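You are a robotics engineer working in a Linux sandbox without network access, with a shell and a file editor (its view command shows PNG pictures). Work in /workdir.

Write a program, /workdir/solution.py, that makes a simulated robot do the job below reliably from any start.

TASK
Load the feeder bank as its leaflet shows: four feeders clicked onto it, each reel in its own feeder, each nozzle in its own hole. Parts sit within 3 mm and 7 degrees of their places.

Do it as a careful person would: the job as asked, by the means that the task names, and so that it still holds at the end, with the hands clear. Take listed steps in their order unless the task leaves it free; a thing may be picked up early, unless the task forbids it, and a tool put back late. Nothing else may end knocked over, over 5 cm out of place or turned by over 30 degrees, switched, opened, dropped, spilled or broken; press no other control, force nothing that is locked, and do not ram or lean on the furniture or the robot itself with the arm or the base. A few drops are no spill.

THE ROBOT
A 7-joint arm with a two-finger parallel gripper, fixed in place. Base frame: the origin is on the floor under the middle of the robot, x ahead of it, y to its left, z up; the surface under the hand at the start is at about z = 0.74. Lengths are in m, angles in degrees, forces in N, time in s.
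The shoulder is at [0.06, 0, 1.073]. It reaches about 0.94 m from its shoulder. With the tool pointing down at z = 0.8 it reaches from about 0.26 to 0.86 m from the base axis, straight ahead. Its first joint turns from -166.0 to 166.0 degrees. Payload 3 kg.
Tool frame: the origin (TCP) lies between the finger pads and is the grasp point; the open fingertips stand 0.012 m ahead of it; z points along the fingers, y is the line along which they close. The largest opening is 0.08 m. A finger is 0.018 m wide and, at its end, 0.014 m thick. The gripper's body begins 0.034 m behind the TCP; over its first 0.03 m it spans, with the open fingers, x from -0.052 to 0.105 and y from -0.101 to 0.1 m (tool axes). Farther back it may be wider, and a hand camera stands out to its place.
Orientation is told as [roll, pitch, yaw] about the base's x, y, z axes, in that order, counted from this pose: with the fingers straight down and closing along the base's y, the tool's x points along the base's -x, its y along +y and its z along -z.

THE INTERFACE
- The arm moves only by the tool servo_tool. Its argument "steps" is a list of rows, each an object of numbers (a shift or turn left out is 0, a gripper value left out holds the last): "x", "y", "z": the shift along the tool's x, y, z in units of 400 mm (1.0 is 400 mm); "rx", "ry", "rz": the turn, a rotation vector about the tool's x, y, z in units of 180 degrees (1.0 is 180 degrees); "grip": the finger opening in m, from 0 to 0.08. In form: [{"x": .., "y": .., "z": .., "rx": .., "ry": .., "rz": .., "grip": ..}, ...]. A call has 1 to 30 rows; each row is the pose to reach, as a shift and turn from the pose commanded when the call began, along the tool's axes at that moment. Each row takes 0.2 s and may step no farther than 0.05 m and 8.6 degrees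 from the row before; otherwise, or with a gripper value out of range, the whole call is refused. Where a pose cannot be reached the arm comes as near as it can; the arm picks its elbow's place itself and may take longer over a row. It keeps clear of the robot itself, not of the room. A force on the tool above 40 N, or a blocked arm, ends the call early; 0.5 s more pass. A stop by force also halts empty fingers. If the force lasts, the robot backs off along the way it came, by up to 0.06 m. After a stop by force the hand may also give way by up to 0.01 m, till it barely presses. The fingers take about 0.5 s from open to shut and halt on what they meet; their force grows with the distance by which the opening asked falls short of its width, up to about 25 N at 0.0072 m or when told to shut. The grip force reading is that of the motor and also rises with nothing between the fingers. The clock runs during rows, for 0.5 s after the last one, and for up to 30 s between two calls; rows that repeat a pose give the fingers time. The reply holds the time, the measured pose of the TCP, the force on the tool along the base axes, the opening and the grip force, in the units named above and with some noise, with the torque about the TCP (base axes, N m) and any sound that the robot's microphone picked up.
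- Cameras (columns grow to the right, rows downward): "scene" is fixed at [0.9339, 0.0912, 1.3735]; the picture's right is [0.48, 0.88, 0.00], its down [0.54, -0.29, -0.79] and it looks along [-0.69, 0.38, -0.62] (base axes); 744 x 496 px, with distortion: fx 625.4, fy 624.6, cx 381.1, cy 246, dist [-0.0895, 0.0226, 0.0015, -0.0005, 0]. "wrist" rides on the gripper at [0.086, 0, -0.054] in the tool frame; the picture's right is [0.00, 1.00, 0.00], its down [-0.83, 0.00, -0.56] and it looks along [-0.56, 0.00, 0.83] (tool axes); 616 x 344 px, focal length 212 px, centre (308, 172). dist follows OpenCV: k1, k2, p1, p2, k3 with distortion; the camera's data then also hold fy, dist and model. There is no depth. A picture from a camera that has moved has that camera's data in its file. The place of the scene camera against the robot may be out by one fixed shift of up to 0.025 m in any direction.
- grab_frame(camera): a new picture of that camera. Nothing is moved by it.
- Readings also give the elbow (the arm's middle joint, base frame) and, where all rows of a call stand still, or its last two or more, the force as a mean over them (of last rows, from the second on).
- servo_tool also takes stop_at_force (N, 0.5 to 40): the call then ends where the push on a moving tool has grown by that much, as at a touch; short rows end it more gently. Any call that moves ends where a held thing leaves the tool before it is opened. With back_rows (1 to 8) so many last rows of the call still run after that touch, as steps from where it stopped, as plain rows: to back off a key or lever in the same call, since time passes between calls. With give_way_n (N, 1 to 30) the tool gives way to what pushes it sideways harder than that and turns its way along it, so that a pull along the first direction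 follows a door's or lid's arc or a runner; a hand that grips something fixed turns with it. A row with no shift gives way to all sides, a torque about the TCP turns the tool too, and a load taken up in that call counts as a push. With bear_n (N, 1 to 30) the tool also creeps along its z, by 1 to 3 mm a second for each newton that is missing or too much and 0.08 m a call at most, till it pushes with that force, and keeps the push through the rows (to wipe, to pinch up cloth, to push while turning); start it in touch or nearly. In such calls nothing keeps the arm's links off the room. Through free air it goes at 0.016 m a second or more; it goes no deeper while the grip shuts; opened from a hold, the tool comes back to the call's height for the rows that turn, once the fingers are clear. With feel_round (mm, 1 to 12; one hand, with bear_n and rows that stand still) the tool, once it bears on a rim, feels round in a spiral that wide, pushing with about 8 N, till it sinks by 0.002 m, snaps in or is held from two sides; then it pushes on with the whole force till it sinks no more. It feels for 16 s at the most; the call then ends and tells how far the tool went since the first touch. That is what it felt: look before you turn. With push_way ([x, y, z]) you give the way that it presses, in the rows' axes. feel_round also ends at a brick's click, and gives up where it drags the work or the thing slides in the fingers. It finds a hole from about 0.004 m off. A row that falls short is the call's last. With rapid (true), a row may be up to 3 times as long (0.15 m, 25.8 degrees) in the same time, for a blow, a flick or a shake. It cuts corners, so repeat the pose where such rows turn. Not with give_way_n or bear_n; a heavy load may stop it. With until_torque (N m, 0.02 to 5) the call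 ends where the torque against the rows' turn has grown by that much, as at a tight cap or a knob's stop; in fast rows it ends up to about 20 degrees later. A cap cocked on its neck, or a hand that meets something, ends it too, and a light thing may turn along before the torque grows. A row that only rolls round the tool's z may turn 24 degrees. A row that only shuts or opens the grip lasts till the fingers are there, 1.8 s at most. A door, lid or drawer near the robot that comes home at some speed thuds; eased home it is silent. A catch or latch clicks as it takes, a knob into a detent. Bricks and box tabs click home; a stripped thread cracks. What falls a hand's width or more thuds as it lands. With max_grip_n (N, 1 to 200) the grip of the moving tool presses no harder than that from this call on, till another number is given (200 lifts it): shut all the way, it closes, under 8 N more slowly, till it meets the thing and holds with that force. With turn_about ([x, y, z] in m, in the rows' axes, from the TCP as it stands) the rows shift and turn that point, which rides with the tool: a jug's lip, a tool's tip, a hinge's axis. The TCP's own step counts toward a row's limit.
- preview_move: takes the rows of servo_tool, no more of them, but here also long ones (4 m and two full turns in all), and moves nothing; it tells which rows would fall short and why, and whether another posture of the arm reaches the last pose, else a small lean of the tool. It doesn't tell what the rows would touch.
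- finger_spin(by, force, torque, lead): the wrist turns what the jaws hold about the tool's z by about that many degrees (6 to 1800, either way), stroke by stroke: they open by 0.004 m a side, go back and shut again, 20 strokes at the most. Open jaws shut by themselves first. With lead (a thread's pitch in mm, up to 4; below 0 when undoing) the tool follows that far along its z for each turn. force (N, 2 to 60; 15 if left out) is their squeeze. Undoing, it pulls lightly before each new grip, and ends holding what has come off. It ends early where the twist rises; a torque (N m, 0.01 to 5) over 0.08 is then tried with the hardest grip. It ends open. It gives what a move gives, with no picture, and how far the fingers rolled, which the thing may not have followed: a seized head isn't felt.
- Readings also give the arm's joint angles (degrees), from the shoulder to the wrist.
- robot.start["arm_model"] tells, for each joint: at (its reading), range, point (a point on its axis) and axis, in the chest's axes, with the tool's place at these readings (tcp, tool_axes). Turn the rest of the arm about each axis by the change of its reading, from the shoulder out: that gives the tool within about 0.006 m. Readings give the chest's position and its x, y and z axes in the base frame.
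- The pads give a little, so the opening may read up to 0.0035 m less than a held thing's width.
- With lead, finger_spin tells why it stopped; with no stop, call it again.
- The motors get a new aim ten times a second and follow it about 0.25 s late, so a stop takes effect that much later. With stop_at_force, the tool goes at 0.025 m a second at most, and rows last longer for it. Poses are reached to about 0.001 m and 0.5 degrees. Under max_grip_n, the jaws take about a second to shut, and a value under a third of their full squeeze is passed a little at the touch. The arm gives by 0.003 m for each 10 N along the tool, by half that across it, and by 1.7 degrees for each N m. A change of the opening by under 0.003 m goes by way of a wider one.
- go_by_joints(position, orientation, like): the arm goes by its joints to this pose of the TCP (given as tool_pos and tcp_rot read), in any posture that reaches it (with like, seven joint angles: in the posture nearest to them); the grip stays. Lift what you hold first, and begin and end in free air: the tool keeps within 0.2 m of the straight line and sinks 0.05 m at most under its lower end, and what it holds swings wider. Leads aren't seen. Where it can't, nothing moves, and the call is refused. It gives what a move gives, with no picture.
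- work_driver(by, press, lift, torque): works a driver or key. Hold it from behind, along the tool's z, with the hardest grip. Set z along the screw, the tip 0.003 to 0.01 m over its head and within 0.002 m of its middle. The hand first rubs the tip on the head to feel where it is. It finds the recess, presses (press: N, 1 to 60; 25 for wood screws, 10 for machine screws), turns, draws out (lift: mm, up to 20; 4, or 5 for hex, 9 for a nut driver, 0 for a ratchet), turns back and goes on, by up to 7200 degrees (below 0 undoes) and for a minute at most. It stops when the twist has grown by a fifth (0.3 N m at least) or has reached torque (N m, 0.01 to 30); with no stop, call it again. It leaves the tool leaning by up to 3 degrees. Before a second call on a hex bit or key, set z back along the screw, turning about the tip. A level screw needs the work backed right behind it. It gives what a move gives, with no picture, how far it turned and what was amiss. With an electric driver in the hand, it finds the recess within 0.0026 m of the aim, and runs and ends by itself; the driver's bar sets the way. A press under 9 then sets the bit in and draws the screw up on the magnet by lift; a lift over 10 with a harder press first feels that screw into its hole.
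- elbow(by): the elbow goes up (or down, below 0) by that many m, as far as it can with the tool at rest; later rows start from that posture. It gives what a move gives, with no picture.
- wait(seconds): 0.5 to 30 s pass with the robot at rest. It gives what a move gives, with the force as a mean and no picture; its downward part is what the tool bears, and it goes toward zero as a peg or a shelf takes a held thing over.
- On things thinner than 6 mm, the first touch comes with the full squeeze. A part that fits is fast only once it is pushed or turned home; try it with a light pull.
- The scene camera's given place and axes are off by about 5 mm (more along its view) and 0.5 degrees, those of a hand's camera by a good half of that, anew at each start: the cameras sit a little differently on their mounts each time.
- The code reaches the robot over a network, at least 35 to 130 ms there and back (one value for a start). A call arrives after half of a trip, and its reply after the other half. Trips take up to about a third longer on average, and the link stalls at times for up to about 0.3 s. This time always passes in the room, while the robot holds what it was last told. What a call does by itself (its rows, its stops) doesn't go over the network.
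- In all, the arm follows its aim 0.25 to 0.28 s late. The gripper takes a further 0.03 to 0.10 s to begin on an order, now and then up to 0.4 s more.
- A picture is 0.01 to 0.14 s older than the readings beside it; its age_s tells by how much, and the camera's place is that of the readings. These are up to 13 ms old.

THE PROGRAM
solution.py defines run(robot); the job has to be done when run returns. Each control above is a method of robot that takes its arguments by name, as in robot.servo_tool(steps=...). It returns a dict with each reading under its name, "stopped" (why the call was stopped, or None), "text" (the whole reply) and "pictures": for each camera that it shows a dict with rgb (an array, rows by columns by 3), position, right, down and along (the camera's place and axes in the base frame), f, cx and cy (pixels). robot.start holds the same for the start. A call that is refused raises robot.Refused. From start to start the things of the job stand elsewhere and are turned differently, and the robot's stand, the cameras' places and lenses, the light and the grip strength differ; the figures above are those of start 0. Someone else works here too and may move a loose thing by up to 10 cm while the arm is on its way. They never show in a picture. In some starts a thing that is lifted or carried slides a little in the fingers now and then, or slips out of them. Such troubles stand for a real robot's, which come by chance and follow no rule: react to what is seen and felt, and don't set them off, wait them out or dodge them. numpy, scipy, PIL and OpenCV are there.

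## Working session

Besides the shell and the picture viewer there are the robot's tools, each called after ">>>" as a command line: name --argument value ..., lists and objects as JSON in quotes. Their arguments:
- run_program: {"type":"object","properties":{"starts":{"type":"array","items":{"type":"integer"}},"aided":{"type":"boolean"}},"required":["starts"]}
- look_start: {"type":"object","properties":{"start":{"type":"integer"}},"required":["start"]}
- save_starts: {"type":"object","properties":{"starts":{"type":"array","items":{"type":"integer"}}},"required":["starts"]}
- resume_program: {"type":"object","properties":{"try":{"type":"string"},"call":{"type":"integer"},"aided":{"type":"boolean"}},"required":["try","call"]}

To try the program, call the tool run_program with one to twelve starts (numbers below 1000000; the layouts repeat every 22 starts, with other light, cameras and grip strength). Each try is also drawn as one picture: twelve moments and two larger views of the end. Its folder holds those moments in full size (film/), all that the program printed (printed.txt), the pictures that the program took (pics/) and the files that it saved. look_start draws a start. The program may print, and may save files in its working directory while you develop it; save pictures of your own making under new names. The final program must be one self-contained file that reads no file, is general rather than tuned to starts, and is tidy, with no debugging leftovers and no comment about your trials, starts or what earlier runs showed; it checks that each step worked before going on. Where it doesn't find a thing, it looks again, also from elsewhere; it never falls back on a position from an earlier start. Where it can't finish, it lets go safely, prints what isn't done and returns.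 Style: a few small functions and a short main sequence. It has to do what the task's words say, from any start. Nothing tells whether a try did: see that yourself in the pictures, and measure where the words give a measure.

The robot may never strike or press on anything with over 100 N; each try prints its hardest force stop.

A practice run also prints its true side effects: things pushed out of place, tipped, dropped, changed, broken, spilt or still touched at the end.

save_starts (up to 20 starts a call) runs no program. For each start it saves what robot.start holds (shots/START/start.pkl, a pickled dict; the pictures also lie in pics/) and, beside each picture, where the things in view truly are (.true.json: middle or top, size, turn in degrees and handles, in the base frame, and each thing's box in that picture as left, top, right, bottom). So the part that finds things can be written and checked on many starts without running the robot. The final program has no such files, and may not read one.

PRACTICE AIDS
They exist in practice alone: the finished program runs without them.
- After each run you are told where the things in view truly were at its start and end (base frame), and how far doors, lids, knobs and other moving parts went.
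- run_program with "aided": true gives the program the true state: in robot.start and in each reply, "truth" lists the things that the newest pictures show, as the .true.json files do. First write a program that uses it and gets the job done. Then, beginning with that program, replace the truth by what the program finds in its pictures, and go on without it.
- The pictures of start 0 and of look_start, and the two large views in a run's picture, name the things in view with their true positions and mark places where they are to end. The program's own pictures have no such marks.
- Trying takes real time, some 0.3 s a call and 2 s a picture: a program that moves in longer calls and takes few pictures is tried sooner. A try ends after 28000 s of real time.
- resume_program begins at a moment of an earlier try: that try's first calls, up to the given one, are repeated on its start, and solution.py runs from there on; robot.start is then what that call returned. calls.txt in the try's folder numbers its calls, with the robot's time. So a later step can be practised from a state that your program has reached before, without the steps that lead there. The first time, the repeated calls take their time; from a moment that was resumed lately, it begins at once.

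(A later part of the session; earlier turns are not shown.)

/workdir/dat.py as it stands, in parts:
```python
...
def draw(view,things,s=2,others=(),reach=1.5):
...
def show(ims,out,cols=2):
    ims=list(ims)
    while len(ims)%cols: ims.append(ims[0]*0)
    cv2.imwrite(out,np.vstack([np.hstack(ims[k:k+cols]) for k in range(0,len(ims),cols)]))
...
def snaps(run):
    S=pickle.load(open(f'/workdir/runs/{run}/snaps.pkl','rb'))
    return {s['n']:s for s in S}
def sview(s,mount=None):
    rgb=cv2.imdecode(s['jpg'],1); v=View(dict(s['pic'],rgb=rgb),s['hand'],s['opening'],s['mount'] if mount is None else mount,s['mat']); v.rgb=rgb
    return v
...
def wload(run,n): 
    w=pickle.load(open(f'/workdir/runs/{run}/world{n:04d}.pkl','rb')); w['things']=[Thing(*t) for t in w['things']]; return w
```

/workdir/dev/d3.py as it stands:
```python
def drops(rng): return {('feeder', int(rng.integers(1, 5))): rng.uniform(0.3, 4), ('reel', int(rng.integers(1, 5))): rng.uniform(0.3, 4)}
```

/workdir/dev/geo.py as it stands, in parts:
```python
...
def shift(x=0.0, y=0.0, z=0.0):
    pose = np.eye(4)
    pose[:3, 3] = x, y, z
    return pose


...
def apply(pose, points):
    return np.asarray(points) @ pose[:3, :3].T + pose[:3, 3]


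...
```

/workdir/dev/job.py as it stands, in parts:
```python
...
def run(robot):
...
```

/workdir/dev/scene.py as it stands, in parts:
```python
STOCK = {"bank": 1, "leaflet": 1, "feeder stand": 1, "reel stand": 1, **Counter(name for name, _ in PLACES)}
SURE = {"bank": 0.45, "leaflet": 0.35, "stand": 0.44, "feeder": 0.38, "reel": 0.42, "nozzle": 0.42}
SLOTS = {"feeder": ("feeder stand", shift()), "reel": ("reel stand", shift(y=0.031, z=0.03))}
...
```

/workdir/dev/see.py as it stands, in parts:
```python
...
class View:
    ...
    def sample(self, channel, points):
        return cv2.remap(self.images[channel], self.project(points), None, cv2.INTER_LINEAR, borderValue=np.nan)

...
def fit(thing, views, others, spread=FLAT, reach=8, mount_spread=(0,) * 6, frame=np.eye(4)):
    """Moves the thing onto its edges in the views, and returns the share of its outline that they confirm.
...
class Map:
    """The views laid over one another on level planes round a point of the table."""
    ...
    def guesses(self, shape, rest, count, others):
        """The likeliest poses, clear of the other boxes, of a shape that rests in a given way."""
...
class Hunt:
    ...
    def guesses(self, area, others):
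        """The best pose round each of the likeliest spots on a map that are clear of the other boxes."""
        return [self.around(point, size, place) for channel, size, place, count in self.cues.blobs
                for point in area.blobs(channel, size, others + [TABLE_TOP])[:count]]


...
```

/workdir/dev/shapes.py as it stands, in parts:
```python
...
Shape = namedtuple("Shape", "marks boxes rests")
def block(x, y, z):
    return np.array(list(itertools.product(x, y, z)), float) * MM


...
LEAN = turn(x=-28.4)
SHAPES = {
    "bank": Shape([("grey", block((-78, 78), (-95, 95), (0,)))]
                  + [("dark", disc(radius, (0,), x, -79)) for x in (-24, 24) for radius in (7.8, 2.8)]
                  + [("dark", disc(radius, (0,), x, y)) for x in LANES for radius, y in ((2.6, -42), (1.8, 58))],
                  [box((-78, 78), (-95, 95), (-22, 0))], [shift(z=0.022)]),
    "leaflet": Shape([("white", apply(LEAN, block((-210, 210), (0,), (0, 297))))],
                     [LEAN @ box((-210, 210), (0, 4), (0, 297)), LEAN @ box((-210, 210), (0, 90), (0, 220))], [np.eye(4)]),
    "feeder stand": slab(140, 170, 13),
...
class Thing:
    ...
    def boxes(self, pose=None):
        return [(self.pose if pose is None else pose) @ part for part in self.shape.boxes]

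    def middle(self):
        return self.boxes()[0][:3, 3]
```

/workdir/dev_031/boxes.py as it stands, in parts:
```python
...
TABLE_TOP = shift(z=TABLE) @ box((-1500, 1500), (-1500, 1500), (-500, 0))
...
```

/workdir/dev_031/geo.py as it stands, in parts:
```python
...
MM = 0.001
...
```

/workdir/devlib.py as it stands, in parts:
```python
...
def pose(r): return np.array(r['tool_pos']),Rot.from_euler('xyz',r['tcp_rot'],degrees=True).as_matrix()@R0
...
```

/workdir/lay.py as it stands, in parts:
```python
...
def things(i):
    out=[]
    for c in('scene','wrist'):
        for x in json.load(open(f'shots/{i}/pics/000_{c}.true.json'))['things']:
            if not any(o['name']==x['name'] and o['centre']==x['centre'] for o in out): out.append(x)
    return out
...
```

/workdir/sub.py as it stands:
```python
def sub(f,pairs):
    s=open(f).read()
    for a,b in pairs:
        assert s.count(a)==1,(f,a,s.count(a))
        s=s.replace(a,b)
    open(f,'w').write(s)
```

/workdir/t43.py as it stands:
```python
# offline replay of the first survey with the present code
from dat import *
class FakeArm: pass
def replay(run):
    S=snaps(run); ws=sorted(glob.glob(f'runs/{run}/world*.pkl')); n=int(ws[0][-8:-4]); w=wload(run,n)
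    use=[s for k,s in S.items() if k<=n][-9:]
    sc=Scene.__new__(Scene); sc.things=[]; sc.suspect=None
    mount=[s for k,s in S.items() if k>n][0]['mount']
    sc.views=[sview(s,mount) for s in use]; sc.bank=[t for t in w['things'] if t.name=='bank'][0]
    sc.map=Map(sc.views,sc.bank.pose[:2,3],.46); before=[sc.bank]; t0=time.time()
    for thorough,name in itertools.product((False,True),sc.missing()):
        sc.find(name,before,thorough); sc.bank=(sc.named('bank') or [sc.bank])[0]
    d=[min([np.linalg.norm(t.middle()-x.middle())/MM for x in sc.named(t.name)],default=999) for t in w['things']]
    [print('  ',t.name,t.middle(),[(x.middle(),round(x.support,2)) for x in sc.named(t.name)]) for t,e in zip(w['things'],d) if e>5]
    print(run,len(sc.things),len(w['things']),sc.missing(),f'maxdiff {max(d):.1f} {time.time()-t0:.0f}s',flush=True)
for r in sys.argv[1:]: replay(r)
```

```bash
cd /workdir && cat > t46.py <<'E'
from dat import *
def go(run):
    S=snaps(run); ws=sorted(glob.glob(f'runs/{run}/world*.pkl')); n=int(ws[0][-8:-4]); w=wload(run,n)
    ks=[k for k in S if k<=n]; first=[i for i,k in enumerate(ks) if S[k]['things']]
    ring=[S[k] for k in ks[:first[0]]][-6:] if first else [S[k] for k in ks][-9:-3]
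    mount=[s for k,s in S.items() if k>n][0]['mount']
    views=[sview(s,mount) for s in ring]; bank=[t for t in w['things'] if t.name=='bank'][0]
    m=Map(views,bank.pose[:2,3],.46); sh=SHAPES['leaflet']; out=[]; things=[]
    T=[t['centre'][:2] for s in S.values() for t in s['truth'] if 'leaflet' in t['name']][:1]
    for rnd in range(3):
        c=[Thing('leaflet',P) for P in m.guesses(sh,sh.rests[0],2,[TABLE_TOP]+[shift()@t.boxes()[1]@np.diag([1.3,3,1.5,1]) for t in things])]
        for t in c: fit(t,views,[b for x in things for b in x.boxes()])
        if not c: break
        t=max(c,key=lambda t:t.support); things.append(t); out.append(f'{t.middle()[:2]} d{np.linalg.norm((t.middle()-bank.middle())[:2]):.2f} s{t.support:.2f}/{t.in_view}')
    print(run,int(run.split("start")[1])%22,T,*out,sep=' | ',flush=True)
for r in sys.argv[1:]: go(r)
E
(python3 t46.py $(cd runs; ls -d 019_start4[4-9] 019_start5[01] 031_start5[2-8]) > v/a.txt 2>&1 &) ; python3 t46.py $(cd runs; ls -d 031_start59 031_start6* 039_*); sleep 5; cat v/a.txt
```

```text
031_start59 | 15 | [[0.309, 0.807]] | [0.29 0.79] d0.22 s0.59/170 | [0.12 0.23] d0.40 s0.47/78 | [0.66 0.43] d0.55 s0.36/151
031_start60 | 16 | [[0.469, 0.699]] | [0.47 0.68] d0.22 s0.63/185 | [0.6  0.13] d0.36 s0.44/148 | [0.11 0.9 ] d0.56 s0.34/89
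031_start61 | 17 | [[0.365, 0.799]] | [0.37 0.78] d0.25 s0.64/166 | [0.63 0.25] d0.39 s0.56/150 | [0.01 0.88] d0.49 s0.33/115
031_start62 | 18 | [[0.469, 0.802]] | [0.45 0.79] d0.27 s0.70/143 | [0.2 0.3] d0.32 s0.57/116 | [0.14 0.98] d0.39 s0.26/108
031_start63 | 19 | [[0.791, 0.263]] | [0.78 0.25] d0.21 s0.57/183 | [ 0.49 -0.21] d0.34 s0.50/161 | [0.38 0.36] d0.35 s0.37/143
039_start74 | 8 | [[0.788, 0.201]] | [0.77 0.19] d0.24 s0.60/203 | [ 0.53 -0.32] d0.35 s0.58/150 | [0.56 0.47] d0.46 s0.42/111
039_start75 | 9 | [[0.749, 0.223]] | [0.74 0.21] d0.21 s0.61/212 | [ 0.64 -0.43] d0.46 s0.51/138 | [ 1.03 -0.22] d0.48 s0.22/67
039_start76 | 10 | [[0.307, 0.746]] | [0.31 0.73] d0.22 s0.59/205 | [0.65 0.2 ] d0.43 s0.59/145 | [0.83 0.64] d0.50 s0.22/70
039_start77 | 11 | [[0.461, 0.687]] | [0.46 0.67] d0.21 s0.61/192 | [0.66 0.15] d0.36 s0.55/150 | [0.11 0.91] d0.57 s0.40/83
039_start78 | 12 | [[0.542, 0.748]] | [0.54 0.73] d0.21 s0.61/142 | [0.64 0.2 ] d0.38 s0.54/153 | [0.11 0.88] d0.49 s0.44/123
039_start79 | 13 | [[0.446, 0.796]] | [0.45 0.78] d0.34 s0.74/154 | [0.7  0.25] d0.38 s0.51/157 | [0.01 0.67] d0.42 s0.55/131
039_start80 | 14 | [[0.54, 0.66]] | [0.52 0.64] d0.27 s0.57/170 | [0.23 0.19] d0.28 s0.54/65 | [0.07 0.71] d0.36 s0.26/172
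039_start81 | 15 | [[0.309, 0.807]] | [0.29 0.79] d0.22 s0.64/171 | [0.13 0.21] d0.41 s0.54/68 | [0.67 0.43] d0.55 s0.35/151
039_start82 | 16 | [[0.469, 0.699]] | [0.47 0.68] d0.22 s0.62/187 | [0.8  0.15] d0.46 s0.50/136 | [0.11 0.92] d0.57 s0.40/84
039_start83 | 17 | [[0.365, 0.799]] | [0.37 0.78] d0.25 s0.69/166 | [0.64 0.25] d0.40 s0.58/146 | [0.01 0.89] d0.50 s0.39/112
019_start44 | 0 | [[0.365, 0.749]] | [0.37 0.73] d0.22 s0.70/192 | [0.68 0.2 ] d0.44 s0.60/135 | [0.01 0.61] d0.37 s0.50/123
019_start45 | 1 | [[0.752, 0.307]] | [0.74 0.29] d0.19 s0.63/199 | [ 0.65 -0.37] d0.51 s0.53/132 | [0.39 0.45] d0.38 s0.39/115
019_start46 | 2 | [[0.365, 0.749]] | [0.37 0.73] d0.22 s0.60/191 | [0.66 0.2 ] d0.41 s0.57/149 | [0.01 0.56] d0.37 s0.37/125
019_start47 | 3 | [[0.788, 0.201]] | [0.77 0.19] d0.22 s0.58/199 | [ 0.58 -0.38] d0.41 s0.56/147 | [0.53 0.44] d0.42 s0.48/108
019_start48 | 4 | [[0.621, 0.623]] | [0.6  0.61] d0.25 s0.61/159 | [ 0.5  -0.01] d0.47 s0.53/112 | [0.35 0.9 ] d0.45 s0.36/103
019_start49 | 5 | [[0.465, 0.699]] | [0.47 0.68] d0.19 s0.64/186 | [0.79 0.15] d0.47 s0.50/138 | [0.11 0.94] d0.57 s0.43/80
019_start50 | 6 | [[0.35, 0.751]] | [0.76 0.2 ] d0.48 s0.54/135 | [0.35 0.73] d0.26 s0.50/191 | [0.01 0.56] d0.37 s0.34/115
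019_start51 | 7 | [[0.54, 0.66]] | [0.52 0.64] d0.20 s0.79/166 | [ 0.44 -0.02] d0.52 s0.48/84 | [0.89 0.35] d0.53 s0.31/92
031_start52 | 8 | [[0.788, 0.201]] | [0.77 0.18] d0.24 s0.61/196 | [ 0.53 -0.32] d0.35 s0.58/150 | [0.57 0.48] d0.47 s0.40/114
031_start53 | 9 | [[0.749, 0.223]] | [0.74 0.21] d0.22 s0.54/216 | [ 0.67 -0.46] d0.49 s0.45/129 | [ 0.12 -0.22] d0.56 s0.10/39
031_start54 | 10 | [[0.306, 0.746]] | [0.31 0.73] d0.22 s0.58/208 | [0.59 0.2 ] d0.39 s0.56/144 | [0.84 0.61] d0.50 s0.20/71
031_start55 | 11 | [[0.461, 0.687]] | [0.46 0.67] d0.21 s0.60/192 | [0.87 0.15] d0.51 s0.49/127 | [0.11 0.91] d0.57 s0.41/86
031_start56 | 12 | [[0.542, 0.748]] | [0.54 0.73] d0.20 s0.61/141 | [0.56 0.2 ] d0.35 s0.52/155 | [0.11 0.59] d0.36 s0.47/156
031_start57 | 13 | [[0.446, 0.796]] | [0.45 0.78] d0.35 s0.68/155 | [0.67 0.23] d0.37 s0.50/154 | [-0.    0.55] d0.39 s0.40/134
031_start58 | 14 | [[0.54, 0.66]] | [0.52 0.64] d0.27 s0.70/165 | [0.36 0.06] d0.39 s0.42/72 | [0.16 0.78] d0.37 s0.36/143
```

```bash
cd /workdir && python3 - <<'E'
s=open('t46.py').read()
s=s.replace("t=max(c,key=lambda t:t.support); things.append(t); out.append(f'{t.middle()[:2]} d{np.linalg.norm((t.middle()-bank.middle())[:2]):.2f} s{t.support:.2f}/{t.in_view}')",
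"""t=max(c,key=lambda t:t.support); things.append(t)
        pts=apply(t.pose@LEAN,block(range(-200,201,10),(0,),range(10,290,10)))[None]; wh=np.nanmean([v.sample('white',pts) for v in views])
        out.append(f'{"*" if np.linalg.norm(t.middle()[:2]-T[0])<.05 else " "}s{t.support:.2f} w{wh:.2f}')""").replace("%22,T,","%22,")
open('t46.py','w').write(s)
E
(python3 t46.py $(cd runs; ls -d 019_start4[4-9] 019_start5[01] 031_start5[2-8]) > v/a.txt 2>&1 &) ; python3 t46.py $(cd runs; ls -d 031_start59 031_start6* 039_*); sleep 5; cat v/a.txt
```

```text
031_start59 | 15 | *s0.59 w0.62 |  s0.47 w0.19 |  s0.36 w0.53
031_start60 | 16 | *s0.63 w0.75 |  s0.44 w0.81 |  s0.34 w0.39
031_start61 | 17 | *s0.64 w0.73 |  s0.56 w0.56 |  s0.33 w0.23
031_start62 | 18 | *s0.70 w0.85 |  s0.57 w0.42 |  s0.26 w0.27
031_start63 | 19 | *s0.57 w0.81 |  s0.50 w0.53 |  s0.37 w0.21
039_start74 | 8 | *s0.60 w0.79 |  s0.58 w0.62 |  s0.42 w0.44
039_start75 | 9 | *s0.61 w0.75 |  s0.51 w0.56 |  s0.22 w0.44
039_start76 | 10 | *s0.59 w0.84 |  s0.59 w0.31 |  s0.22 w0.40
039_start77 | 11 | *s0.61 w0.75 |  s0.55 w0.67 |  s0.40 w0.49
039_start78 | 12 | *s0.61 w0.72 |  s0.54 w0.65 |  s0.44 w0.41
039_start79 | 13 | *s0.74 w0.77 |  s0.51 w0.50 |  s0.55 w0.33
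039_start80 | 14 | *s0.57 w0.71 |  s0.54 w0.40 |  s0.26 w0.56
039_start81 | 15 | *s0.64 w0.80 |  s0.54 w0.32 |  s0.35 w0.64
039_start82 | 16 | *s0.62 w0.81 |  s0.50 w0.61 |  s0.40 w0.43
039_start83 | 17 | *s0.69 w0.82 |  s0.58 w0.43 |  s0.39 w0.33
019_start44 | 0 | *s0.70 w0.84 |  s0.60 w0.49 |  s0.50 w0.26
019_start45 | 1 | *s0.63 w0.74 |  s0.53 w0.45 |  s0.39 w0.41
019_start46 | 2 | *s0.60 w0.77 |  s0.57 w0.59 |  s0.37 w0.36
019_start47 | 3 | *s0.58 w0.70 |  s0.56 w0.63 |  s0.48 w0.37
019_start48 | 4 | *s0.61 w0.74 |  s0.53 w0.51 |  s0.36 w0.38
019_start49 | 5 | *s0.64 w0.82 |  s0.50 w0.61 |  s0.43 w0.48
019_start50 | 6 |  s0.54 w0.79 | *s0.50 w0.78 |  s0.34 w0.56
019_start51 | 7 | *s0.79 w0.75 |  s0.48 w0.33 |  s0.31 w0.41
031_start52 | 8 | *s0.61 w0.80 |  s0.58 w0.58 |  s0.40 w0.45
031_start53 | 9 | *s0.54 w0.73 |  s0.45 w0.66 |  s0.10 w0.69
031_start54 | 10 | *s0.58 w0.76 |  s0.56 w0.68 |  s0.20 w0.41
031_start55 | 11 | *s0.60 w0.72 |  s0.49 w0.57 |  s0.41 w0.53
031_start56 | 12 | *s0.61 w0.81 |  s0.52 w0.47 |  s0.47 w0.41
031_start57 | 13 | *s0.68 w0.81 |  s0.50 w0.66 |  s0.40 w0.43
031_start58 | 14 | *s0.70 w0.85 |  s0.42 w0.43 |  s0.36 w0.36
```

```bash
cd /workdir && cat > t47.py <<'E'
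from dat import *
ims=[]
for run in sys.argv[1:]:
    S=snaps(run); ws=sorted(glob.glob(f'runs/{run}/world*.pkl')); n=int(ws[0][-8:-4]); w=wload(run,n)
    ks=[k for k in S if k<=n]; first=[i for i,k in enumerate(ks) if S[k]['things']]
    ring=[S[k] for k in ks[:first[0]]][-6:]
    mount=[s for k,s in S.items() if k>n][0]['mount']; L=[t for t in w['things'] if t.name=='leaflet']
    ims+=[draw(sview(s,mount),L,1) for s in ring]
show(ims,'v/a.png',3)
E
python3 t47.py 019_start50 039_start76
```

```text
(no output)
```

View /workdir/v/a.png

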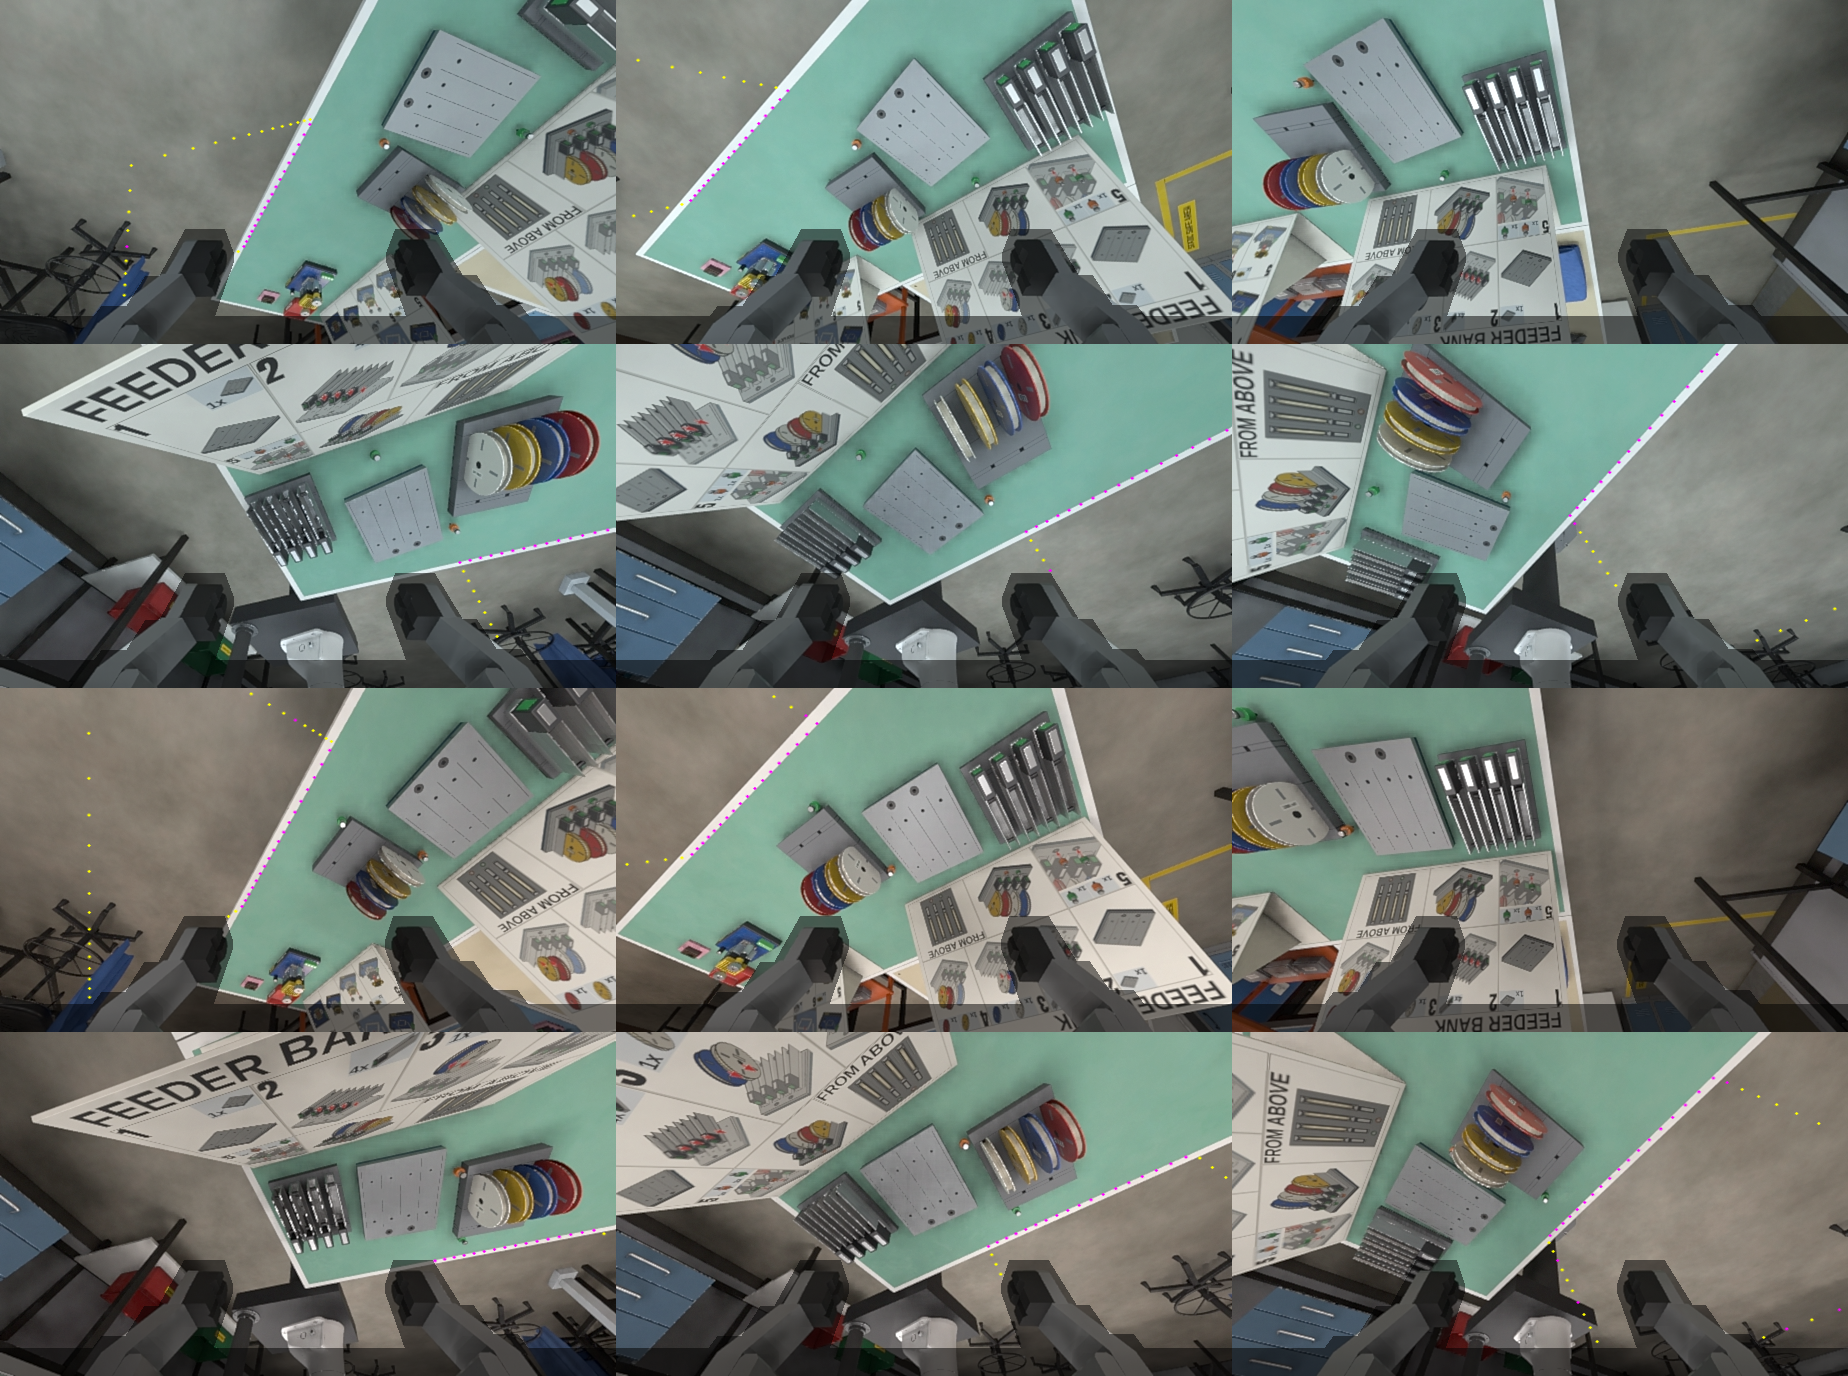

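```bash
cd /workdir && python3 - <<'E'
s=open('t46.py').read()
s=s.replace("wh=np.nanmean([v.sample('white',pts) for v in views])","L=np.array([v.sample('light',pts)[0] for v in views]); wh=np.nanmedian(L); pr=np.nanmean(np.abs(np.diff(L,axis=1))>.4)/np.isfinite(np.diff(L,axis=1)).mean()")
s=s.replace("w{wh:.2f}","L{wh:5.2f} p{pr:.2f}")
open('t46.py','w').write(s)
E
(python3 t46.py $(cd runs; ls -d 019_start4[4-9] 019_start5[01] 031_start5[2-8]) > v/a.txt 2>&1 &) ; python3 t46.py $(cd runs; ls -d 031_start59 031_start6* 039_*); sleep 5; cat v/a.txt
```

```text
031_start59 | 15 | *s0.59 L 0.08 p0.35 |  s0.47 L-1.71 p0.31 |  s0.36 L 0.08 p0.30
031_start60 | 16 | *s0.63 L-0.34 p0.36 |  s0.44 L-1.04 p0.07 |  s0.34 L-0.97 p0.22
031_start61 | 17 | *s0.64 L-0.54 p0.38 |  s0.56 L-1.08 p0.14 |  s0.33 L-2.05 p0.19
031_start62 | 18 | *s0.70 L 0.19 p0.33 |  s0.57 L-1.00 p0.27 |  s0.26 L-2.01 p0.27
031_start63 | 19 | *s0.57 L-0.04 p0.38 |  s0.50 L-0.85 p0.16 |  s0.37 L-1.89 p0.26
039_start74 | 8 | *s0.60 L-0.21 p0.33 |  s0.58 L-0.86 p0.14 |  s0.42 L-1.39 p0.27
039_start75 | 9 | *s0.61 L-0.12 p0.40 |  s0.51 L-0.75 p0.11 |  s0.22 L-0.19 p0.36
039_start76 | 10 | *s0.59 L 0.23 p0.36 |  s0.59 L-0.60 p0.16 |  s0.22 L-0.20 p0.38
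039_start77 | 11 | *s0.61 L-0.14 p0.35 |  s0.55 L-0.73 p0.13 |  s0.40 L-0.94 p0.24
039_start78 | 12 | *s0.61 L-0.54 p0.43 |  s0.54 L-1.11 p0.12 |  s0.44 L-1.34 p0.19
039_start79 | 13 | *s0.74 L-0.20 p0.36 |  s0.51 L-0.86 p0.14 |  s0.55 L-1.12 p0.24
039_start80 | 14 | *s0.57 L 0.27 p0.35 |  s0.54 L-0.97 p0.26 |  s0.26 L-1.24 p0.21
039_start81 | 15 | *s0.64 L 0.02 p0.35 |  s0.54 L-1.79 p0.31 |  s0.35 L-0.17 p0.30
039_start82 | 16 | *s0.62 L-0.04 p0.35 |  s0.50 L-0.71 p0.14 |  s0.40 L-0.98 p0.24
039_start83 | 17 | *s0.69 L-0.05 p0.37 |  s0.58 L-0.79 p0.15 |  s0.39 L-1.97 p0.21
019_start44 | 0 | *s0.70 L 0.22 p0.34 |  s0.60 L-0.51 p0.15 |  s0.50 L-1.83 p0.22
019_start45 | 1 | *s0.63 L-0.40 p0.39 |  s0.53 L-0.99 p0.16 |  s0.39 L-1.31 p0.21
019_start46 | 2 | *s0.60 L-0.29 p0.34 |  s0.57 L-1.11 p0.16 |  s0.37 L-1.34 p0.25
019_start47 | 3 | *s0.58 L-0.58 p0.39 |  s0.56 L-1.16 p0.11 |  s0.48 L-1.48 p0.23
019_start48 | 4 | *s0.61 L-0.11 p0.36 |  s0.53 L-1.07 p0.23 |  s0.36 L-0.91 p0.23
019_start49 | 5 | *s0.64 L-0.22 p0.34 |  s0.50 L-0.90 p0.12 |  s0.43 L-1.40 p0.23
019_start50 | 6 |  s0.54 L 0.02 p0.16 | *s0.50 L 0.70 p0.36 |  s0.34 L-0.37 p0.26
019_start51 | 7 | *s0.79 L-0.02 p0.37 |  s0.48 L-1.00 p0.19 |  s0.31 L-0.65 p0.31
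031_start52 | 8 | *s0.61 L-0.20 p0.33 |  s0.58 L-0.95 p0.15 |  s0.40 L-1.00 p0.27
031_start53 | 9 | *s0.54 L 0.13 p0.38 |  s0.45 L-0.56 p0.13 |  s0.10 L-0.72 p0.17
031_start54 | 10 | *s0.58 L-0.22 p0.37 |  s0.56 L-0.86 p0.12 |  s0.20 L-0.41 p0.35
031_start55 | 11 | *s0.60 L 0.03 p0.41 |  s0.49 L-0.55 p0.13 |  s0.41 L-0.73 p0.23
031_start56 | 12 | *s0.61 L-0.09 p0.42 |  s0.52 L-0.64 p0.14 |  s0.47 L-1.26 p0.22
031_start57 | 13 | *s0.68 L 0.06 p0.37 |  s0.50 L-0.58 p0.08 |  s0.40 L-1.21 p0.19
031_start58 | 14 | *s0.70 L 0.46 p0.35 |  s0.42 L-0.93 p0.22 |  s0.36 L-1.23 p0.26
```

```bash
cd /workdir && cat > t48.py <<'E'
from dat import *
ims=[]
for run in sys.argv[1:]:
    S=snaps(run); ws=sorted(glob.glob(f'runs/{run}/world*.pkl')); n=int(ws[0][-8:-4]); w=wload(run,n)
    mount=[s for k,s in S.items() if k>n][0]['mount']; L=[t for t in w['things'] if t.name=='leaflet'][0]
    X,Z=np.meshgrid(np.arange(-220,220.),np.arange(300,-10.,-1)); pts=apply(L.pose@LEAN,np.stack([X,0*X,Z],-1)*MM)
    c=[sview(s,mount).sample('light',pts) for k,s in S.items() if k<=n]
    c=max(c,key=lambda a:np.isfinite(a[150:]).sum()); ims.append(np.clip(np.nan_to_num(c,nan=-4)*50+200,0,255).astype('u1'))
show(ims,'v/a.png',3)
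E
python3 t48.py 031_start5[2-9] 2>&1 | tail -1; cd runs; python3 -c "print()" ; cd ..; python3 t48.py 031_start52 031_start53 031_start55 031_start57 031_start58 031_start62
```

```text
FileNotFoundError: [Errno 2] No such file or directory: '/workdir/runs/031_start5[2-9]/snaps.pkl'
```

View /workdir/v/a.png

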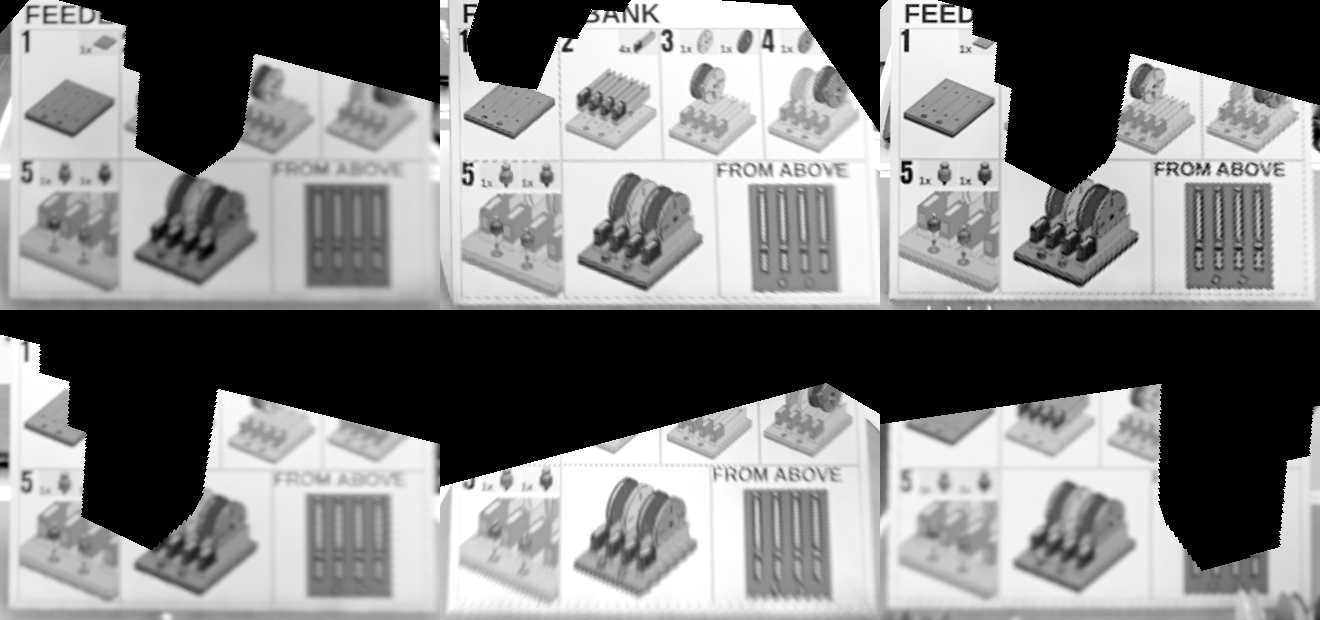

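```bash
cd /workdir && python3 - <<'E'
from sub import sub
sub('dev/shapes.py',[('''    "leaflet": Shape([("white", apply(LEAN, block((-210, 210), (0,), (0, 297))))],
''','''    "leaflet": Shape([("white", apply(LEAN, block((-210, 210), (0,), (0, 297)))),
                      ("dark", apply(LEAN, block((86, 171), (0,), (13, 116))))],
''')])
s=open('t46.py').read()
s=s.replace("L{wh:5.2f} p{pr:.2f}","/{t.in_view}")
open('t46.py','w').write(s)
E
(python3 t46.py $(cd runs; ls -d 019_start4[4-9] 019_start5[01] 031_start5[2-8]) > v/a.txt 2>&1 &) ; python3 t46.py $(cd runs; ls -d 031_start59 031_start6* 039_*); sleep 5; cat v/a.txt
```

```text
031_start59 | 15 | *s0.77 /479 |  s0.36 /239 |  s0.18 /409
031_start60 | 16 | *s0.69 /470 |  s0.23 /322 |  s0.28 /181
031_start61 | 17 | *s0.67 /427 |  s0.29 /397 |  s0.23 /249
031_start62 | 18 | *s0.69 /379 |  s0.42 /219 |  s0.35 /228
031_start63 | 19 | *s0.72 /508 |  s0.37 /301 |  s0.29 /242
039_start74 | 8 | *s0.83 /545 |  s0.33 /308 |  s0.36 /218
039_start75 | 9 | *s0.73 /569 |  s0.32 /303 |  s0.30 /15
039_start76 | 10 | *s0.78 /566 |  s0.31 /333 |  s0.20 /202
039_start77 | 11 | *s0.72 /513 |  s0.29 /324 |  s0.24 /273
039_start78 | 12 | *s0.79 /294 |  s0.26 /416 |  s0.21 /445
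039_start79 | 13 | *s0.81 /346 |  s0.30 /417 |  s0.25 /440
039_start80 | 14 | *s0.65 /492 |  s0.36 /226 |  s0.29 /346
039_start81 | 15 | *s0.77 /487 |  s0.35 /249 |  s0.18 /413
039_start82 | 16 | *s0.77 /476 |  s0.29 /322 |  s0.22 /401
039_start83 | 17 | *s0.75 /411 |  s0.31 /397 |  s0.30 /233
019_start44 | 0 | *s0.78 /533 |  s0.34 /325 |  s0.29 /268
019_start45 | 1 | *s0.71 /553 |  s0.33 /305 |  s0.25 /341
019_start46 | 2 | *s0.78 /535 |  s0.33 /342 |  s0.23 /418
019_start47 | 3 | *s0.71 /543 |  s0.33 /313 |  s0.37 /262
019_start48 | 4 | *s0.65 /439 |  s0.42 /263 |  s0.29 /261
019_start49 | 5 | *s0.83 /466 |  s0.28 /305 |  s0.25 /349
019_start50 | 6 | *s0.63 /531 |  s0.33 /321 |  s0.23 /341
019_start51 | 7 | *s0.78 /496 |  s0.30 /223 |  s0.37 /146
031_start52 | 8 | *s0.83 /536 |  s0.34 /324 |  s0.33 /248
031_start53 | 9 | *s0.64 /574 |  s0.25 /325 |  s0.18 /412
031_start54 | 10 | *s0.69 /568 |  s0.32 /316 |  s0.20 /214
031_start55 | 11 | *s0.72 /513 |  s0.27 /341 |  s0.24 /175
031_start56 | 12 | *s0.79 /291 |  s0.30 /351 |  s0.23 /455
031_start57 | 13 | *s0.80 /347 |  s0.23 /449 |  s0.24 /385
031_start58 | 14 | *s0.72 /480 |  s0.30 /133 |  s0.36 /196
```

```bash
cd /workdir && python3 - <<'E'
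from sub import sub
sub('dev/scene.py',[('"leaflet": 0.35','"leaflet": 0.46')])
E
python3 t43.py 039_start80 & python3 t43.py 039_start76; wait; sh build.sh "trace.py d3.py"
```

```text
039_start80 14 14 [] maxdiff 3.0 49s
   leaflet [0.6  0.2  0.87] [(array([0.3 , 0.72, 0.87]), np.float64(0.8))]
039_start76 14 14 [] maxdiff 603.5 49s
```

>>> run_program --starts '[76,79]' --aided true

```text
start 76: the program ran to its end; ended at 1109 s after 733 calls; force stops 0; side effects: none; picture: runs/047_start76/film.png
truly, at the start (base frame, m): feeder bank middle [0.353, 0.507, 0.751], turned -4.0 degrees; mini reel middle [0.56, 0.484, 0.793], turned -2.0 degrees; mini reel middle [0.492, 0.486, 0.793], turned -2.0 degrees; mini reel middle [0.594, 0.483, 0.793], turned -2.0 degrees; mini reel middle [0.526, 0.485, 0.793], turned -2.0 degrees; placer nozzle middle [0.485, 0.35, 0.756], turned 136.0 degrees; placer nozzle middle [0.464, 0.537, 0.756], turned 22.0 degrees; tape feeder middle [0.125, 0.535, 0.772], turned -2.0 degrees; tape feeder middle [0.159, 0.534, 0.772], turned -2.0 degrees; tape feeder middle [0.193, 0.533, 0.772], turned -2.0 degrees; tape feeder middle [0.227, 0.532, 0.772], turned -2.0 degrees; reel stand middle [0.542, 0.454, 0.751], turned -2.0 degrees
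truly, at the end (base frame, m): feeder bank middle [0.352, 0.507, 0.751], turned -4.0 degrees; mini reel middle [0.301, 0.544, 0.824], turned -4.0 degrees; mini reel middle [0.336, 0.545, 0.824], turned -4.0 degrees; mini reel middle [0.372, 0.539, 0.824], turned -4.0 degrees; mini reel middle [0.409, 0.536, 0.824], turned -4.0 degrees; placer nozzle middle [0.323, 0.43, 0.768], turned 138.0 degrees; placer nozzle middle [0.37, 0.426, 0.768], turned -72.0 degrees; tape feeder middle [0.335, 0.521, 0.781], turned -4.0 degrees; tape feeder middle [0.299, 0.524, 0.781], turned -4.0 degrees; tape feeder middle [0.371, 0.518, 0.781], turned -4.0 degrees; tape feeder middle [0.407, 0.516, 0.781], turned -4.0 degrees; reel stand middle [0.542, 0.454, 0.751], turned -2.0 degrees; thumb nut middle [0.934, 0.505, 0.83], turned 0.0 degrees
Looking again: the feeder is not between the fingers.
Looking again: the way in is blocked.
Looking again: the white reel is not between the fingers.
Looking again: no white reel can be taken to its place.
The bank is loaded.

start 79: the program ran to its end; ended at 2015 s after 1285 calls; force stops 0; side effects: none; picture: runs/047_start79/film.png
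truly, at the start (base frame, m): feeder bank middle [0.369, 0.44, 0.751], turned -168.0 degrees; mini reel middle [0.587, 0.51, 0.793], turned 6.0 degrees; mini reel middle [0.519, 0.503, 0.793], turned 6.0 degrees; mini reel middle [0.621, 0.514, 0.793], turned 6.0 degrees; mini reel middle [0.553, 0.507, 0.793], turned 6.0 degrees; placer nozzle middle [0.696, 0.594, 0.756], turned -8.0 degrees; placer nozzle middle [0.382, 0.665, 0.756], turned -81.0 degrees; tape feeder middle [0.135, 0.5, 0.772], turned 1.0 degrees; tape feeder middle [0.169, 0.501, 0.772], turned 1.0 degrees; tape feeder middle [0.203, 0.501, 0.772], turned 1.0 degrees; tape feeder middle [0.237, 0.502, 0.772], turned 1.0 degrees; reel stand middle [0.573, 0.478, 0.751], turned 6.0 degrees; feeder stand middle [0.186, 0.501, 0.746], turned 1.0 degrees
truly, at the end (base frame, m): feeder bank middle [0.369, 0.44, 0.751], turned -168.0 degrees; mini reel middle [0.429, 0.415, 0.824], turned -169.0 degrees; mini reel middle [0.394, 0.408, 0.824], turned 12.0 degrees; mini reel middle [0.358, 0.404, 0.824], turned 11.0 degrees; mini reel middle [0.323, 0.393, 0.824], turned 12.0 degrees; placer nozzle middle [0.377, 0.522, 0.768], turned -99.0 degrees; placer nozzle middle [0.33, 0.513, 0.768], turned 64.0 degrees; tape feeder middle [0.389, 0.431, 0.781], turned -168.0 degrees; tape feeder middle [0.354, 0.423, 0.781], turned -169.0 degrees; tape feeder middle [0.425, 0.438, 0.781], turned -168.0 degrees; tape feeder middle [0.319, 0.416, 0.781], turned -168.0 degrees; reel stand middle [0.573, 0.477, 0.751], turned 6.0 degrees; thumb nut middle [0.934, 0.555, 0.83], turned 0.0 degrees
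Looking again: the feeder is not between the fingers.
Looking again: the feeder does not go in.
Looking again: the feeder does not go in.
Looking again: the feeder is not between the fingers.
Looking again: the feeder is not where it should be.
Looking again: the blue reel is not between the fingers.
The bank is loaded.
```

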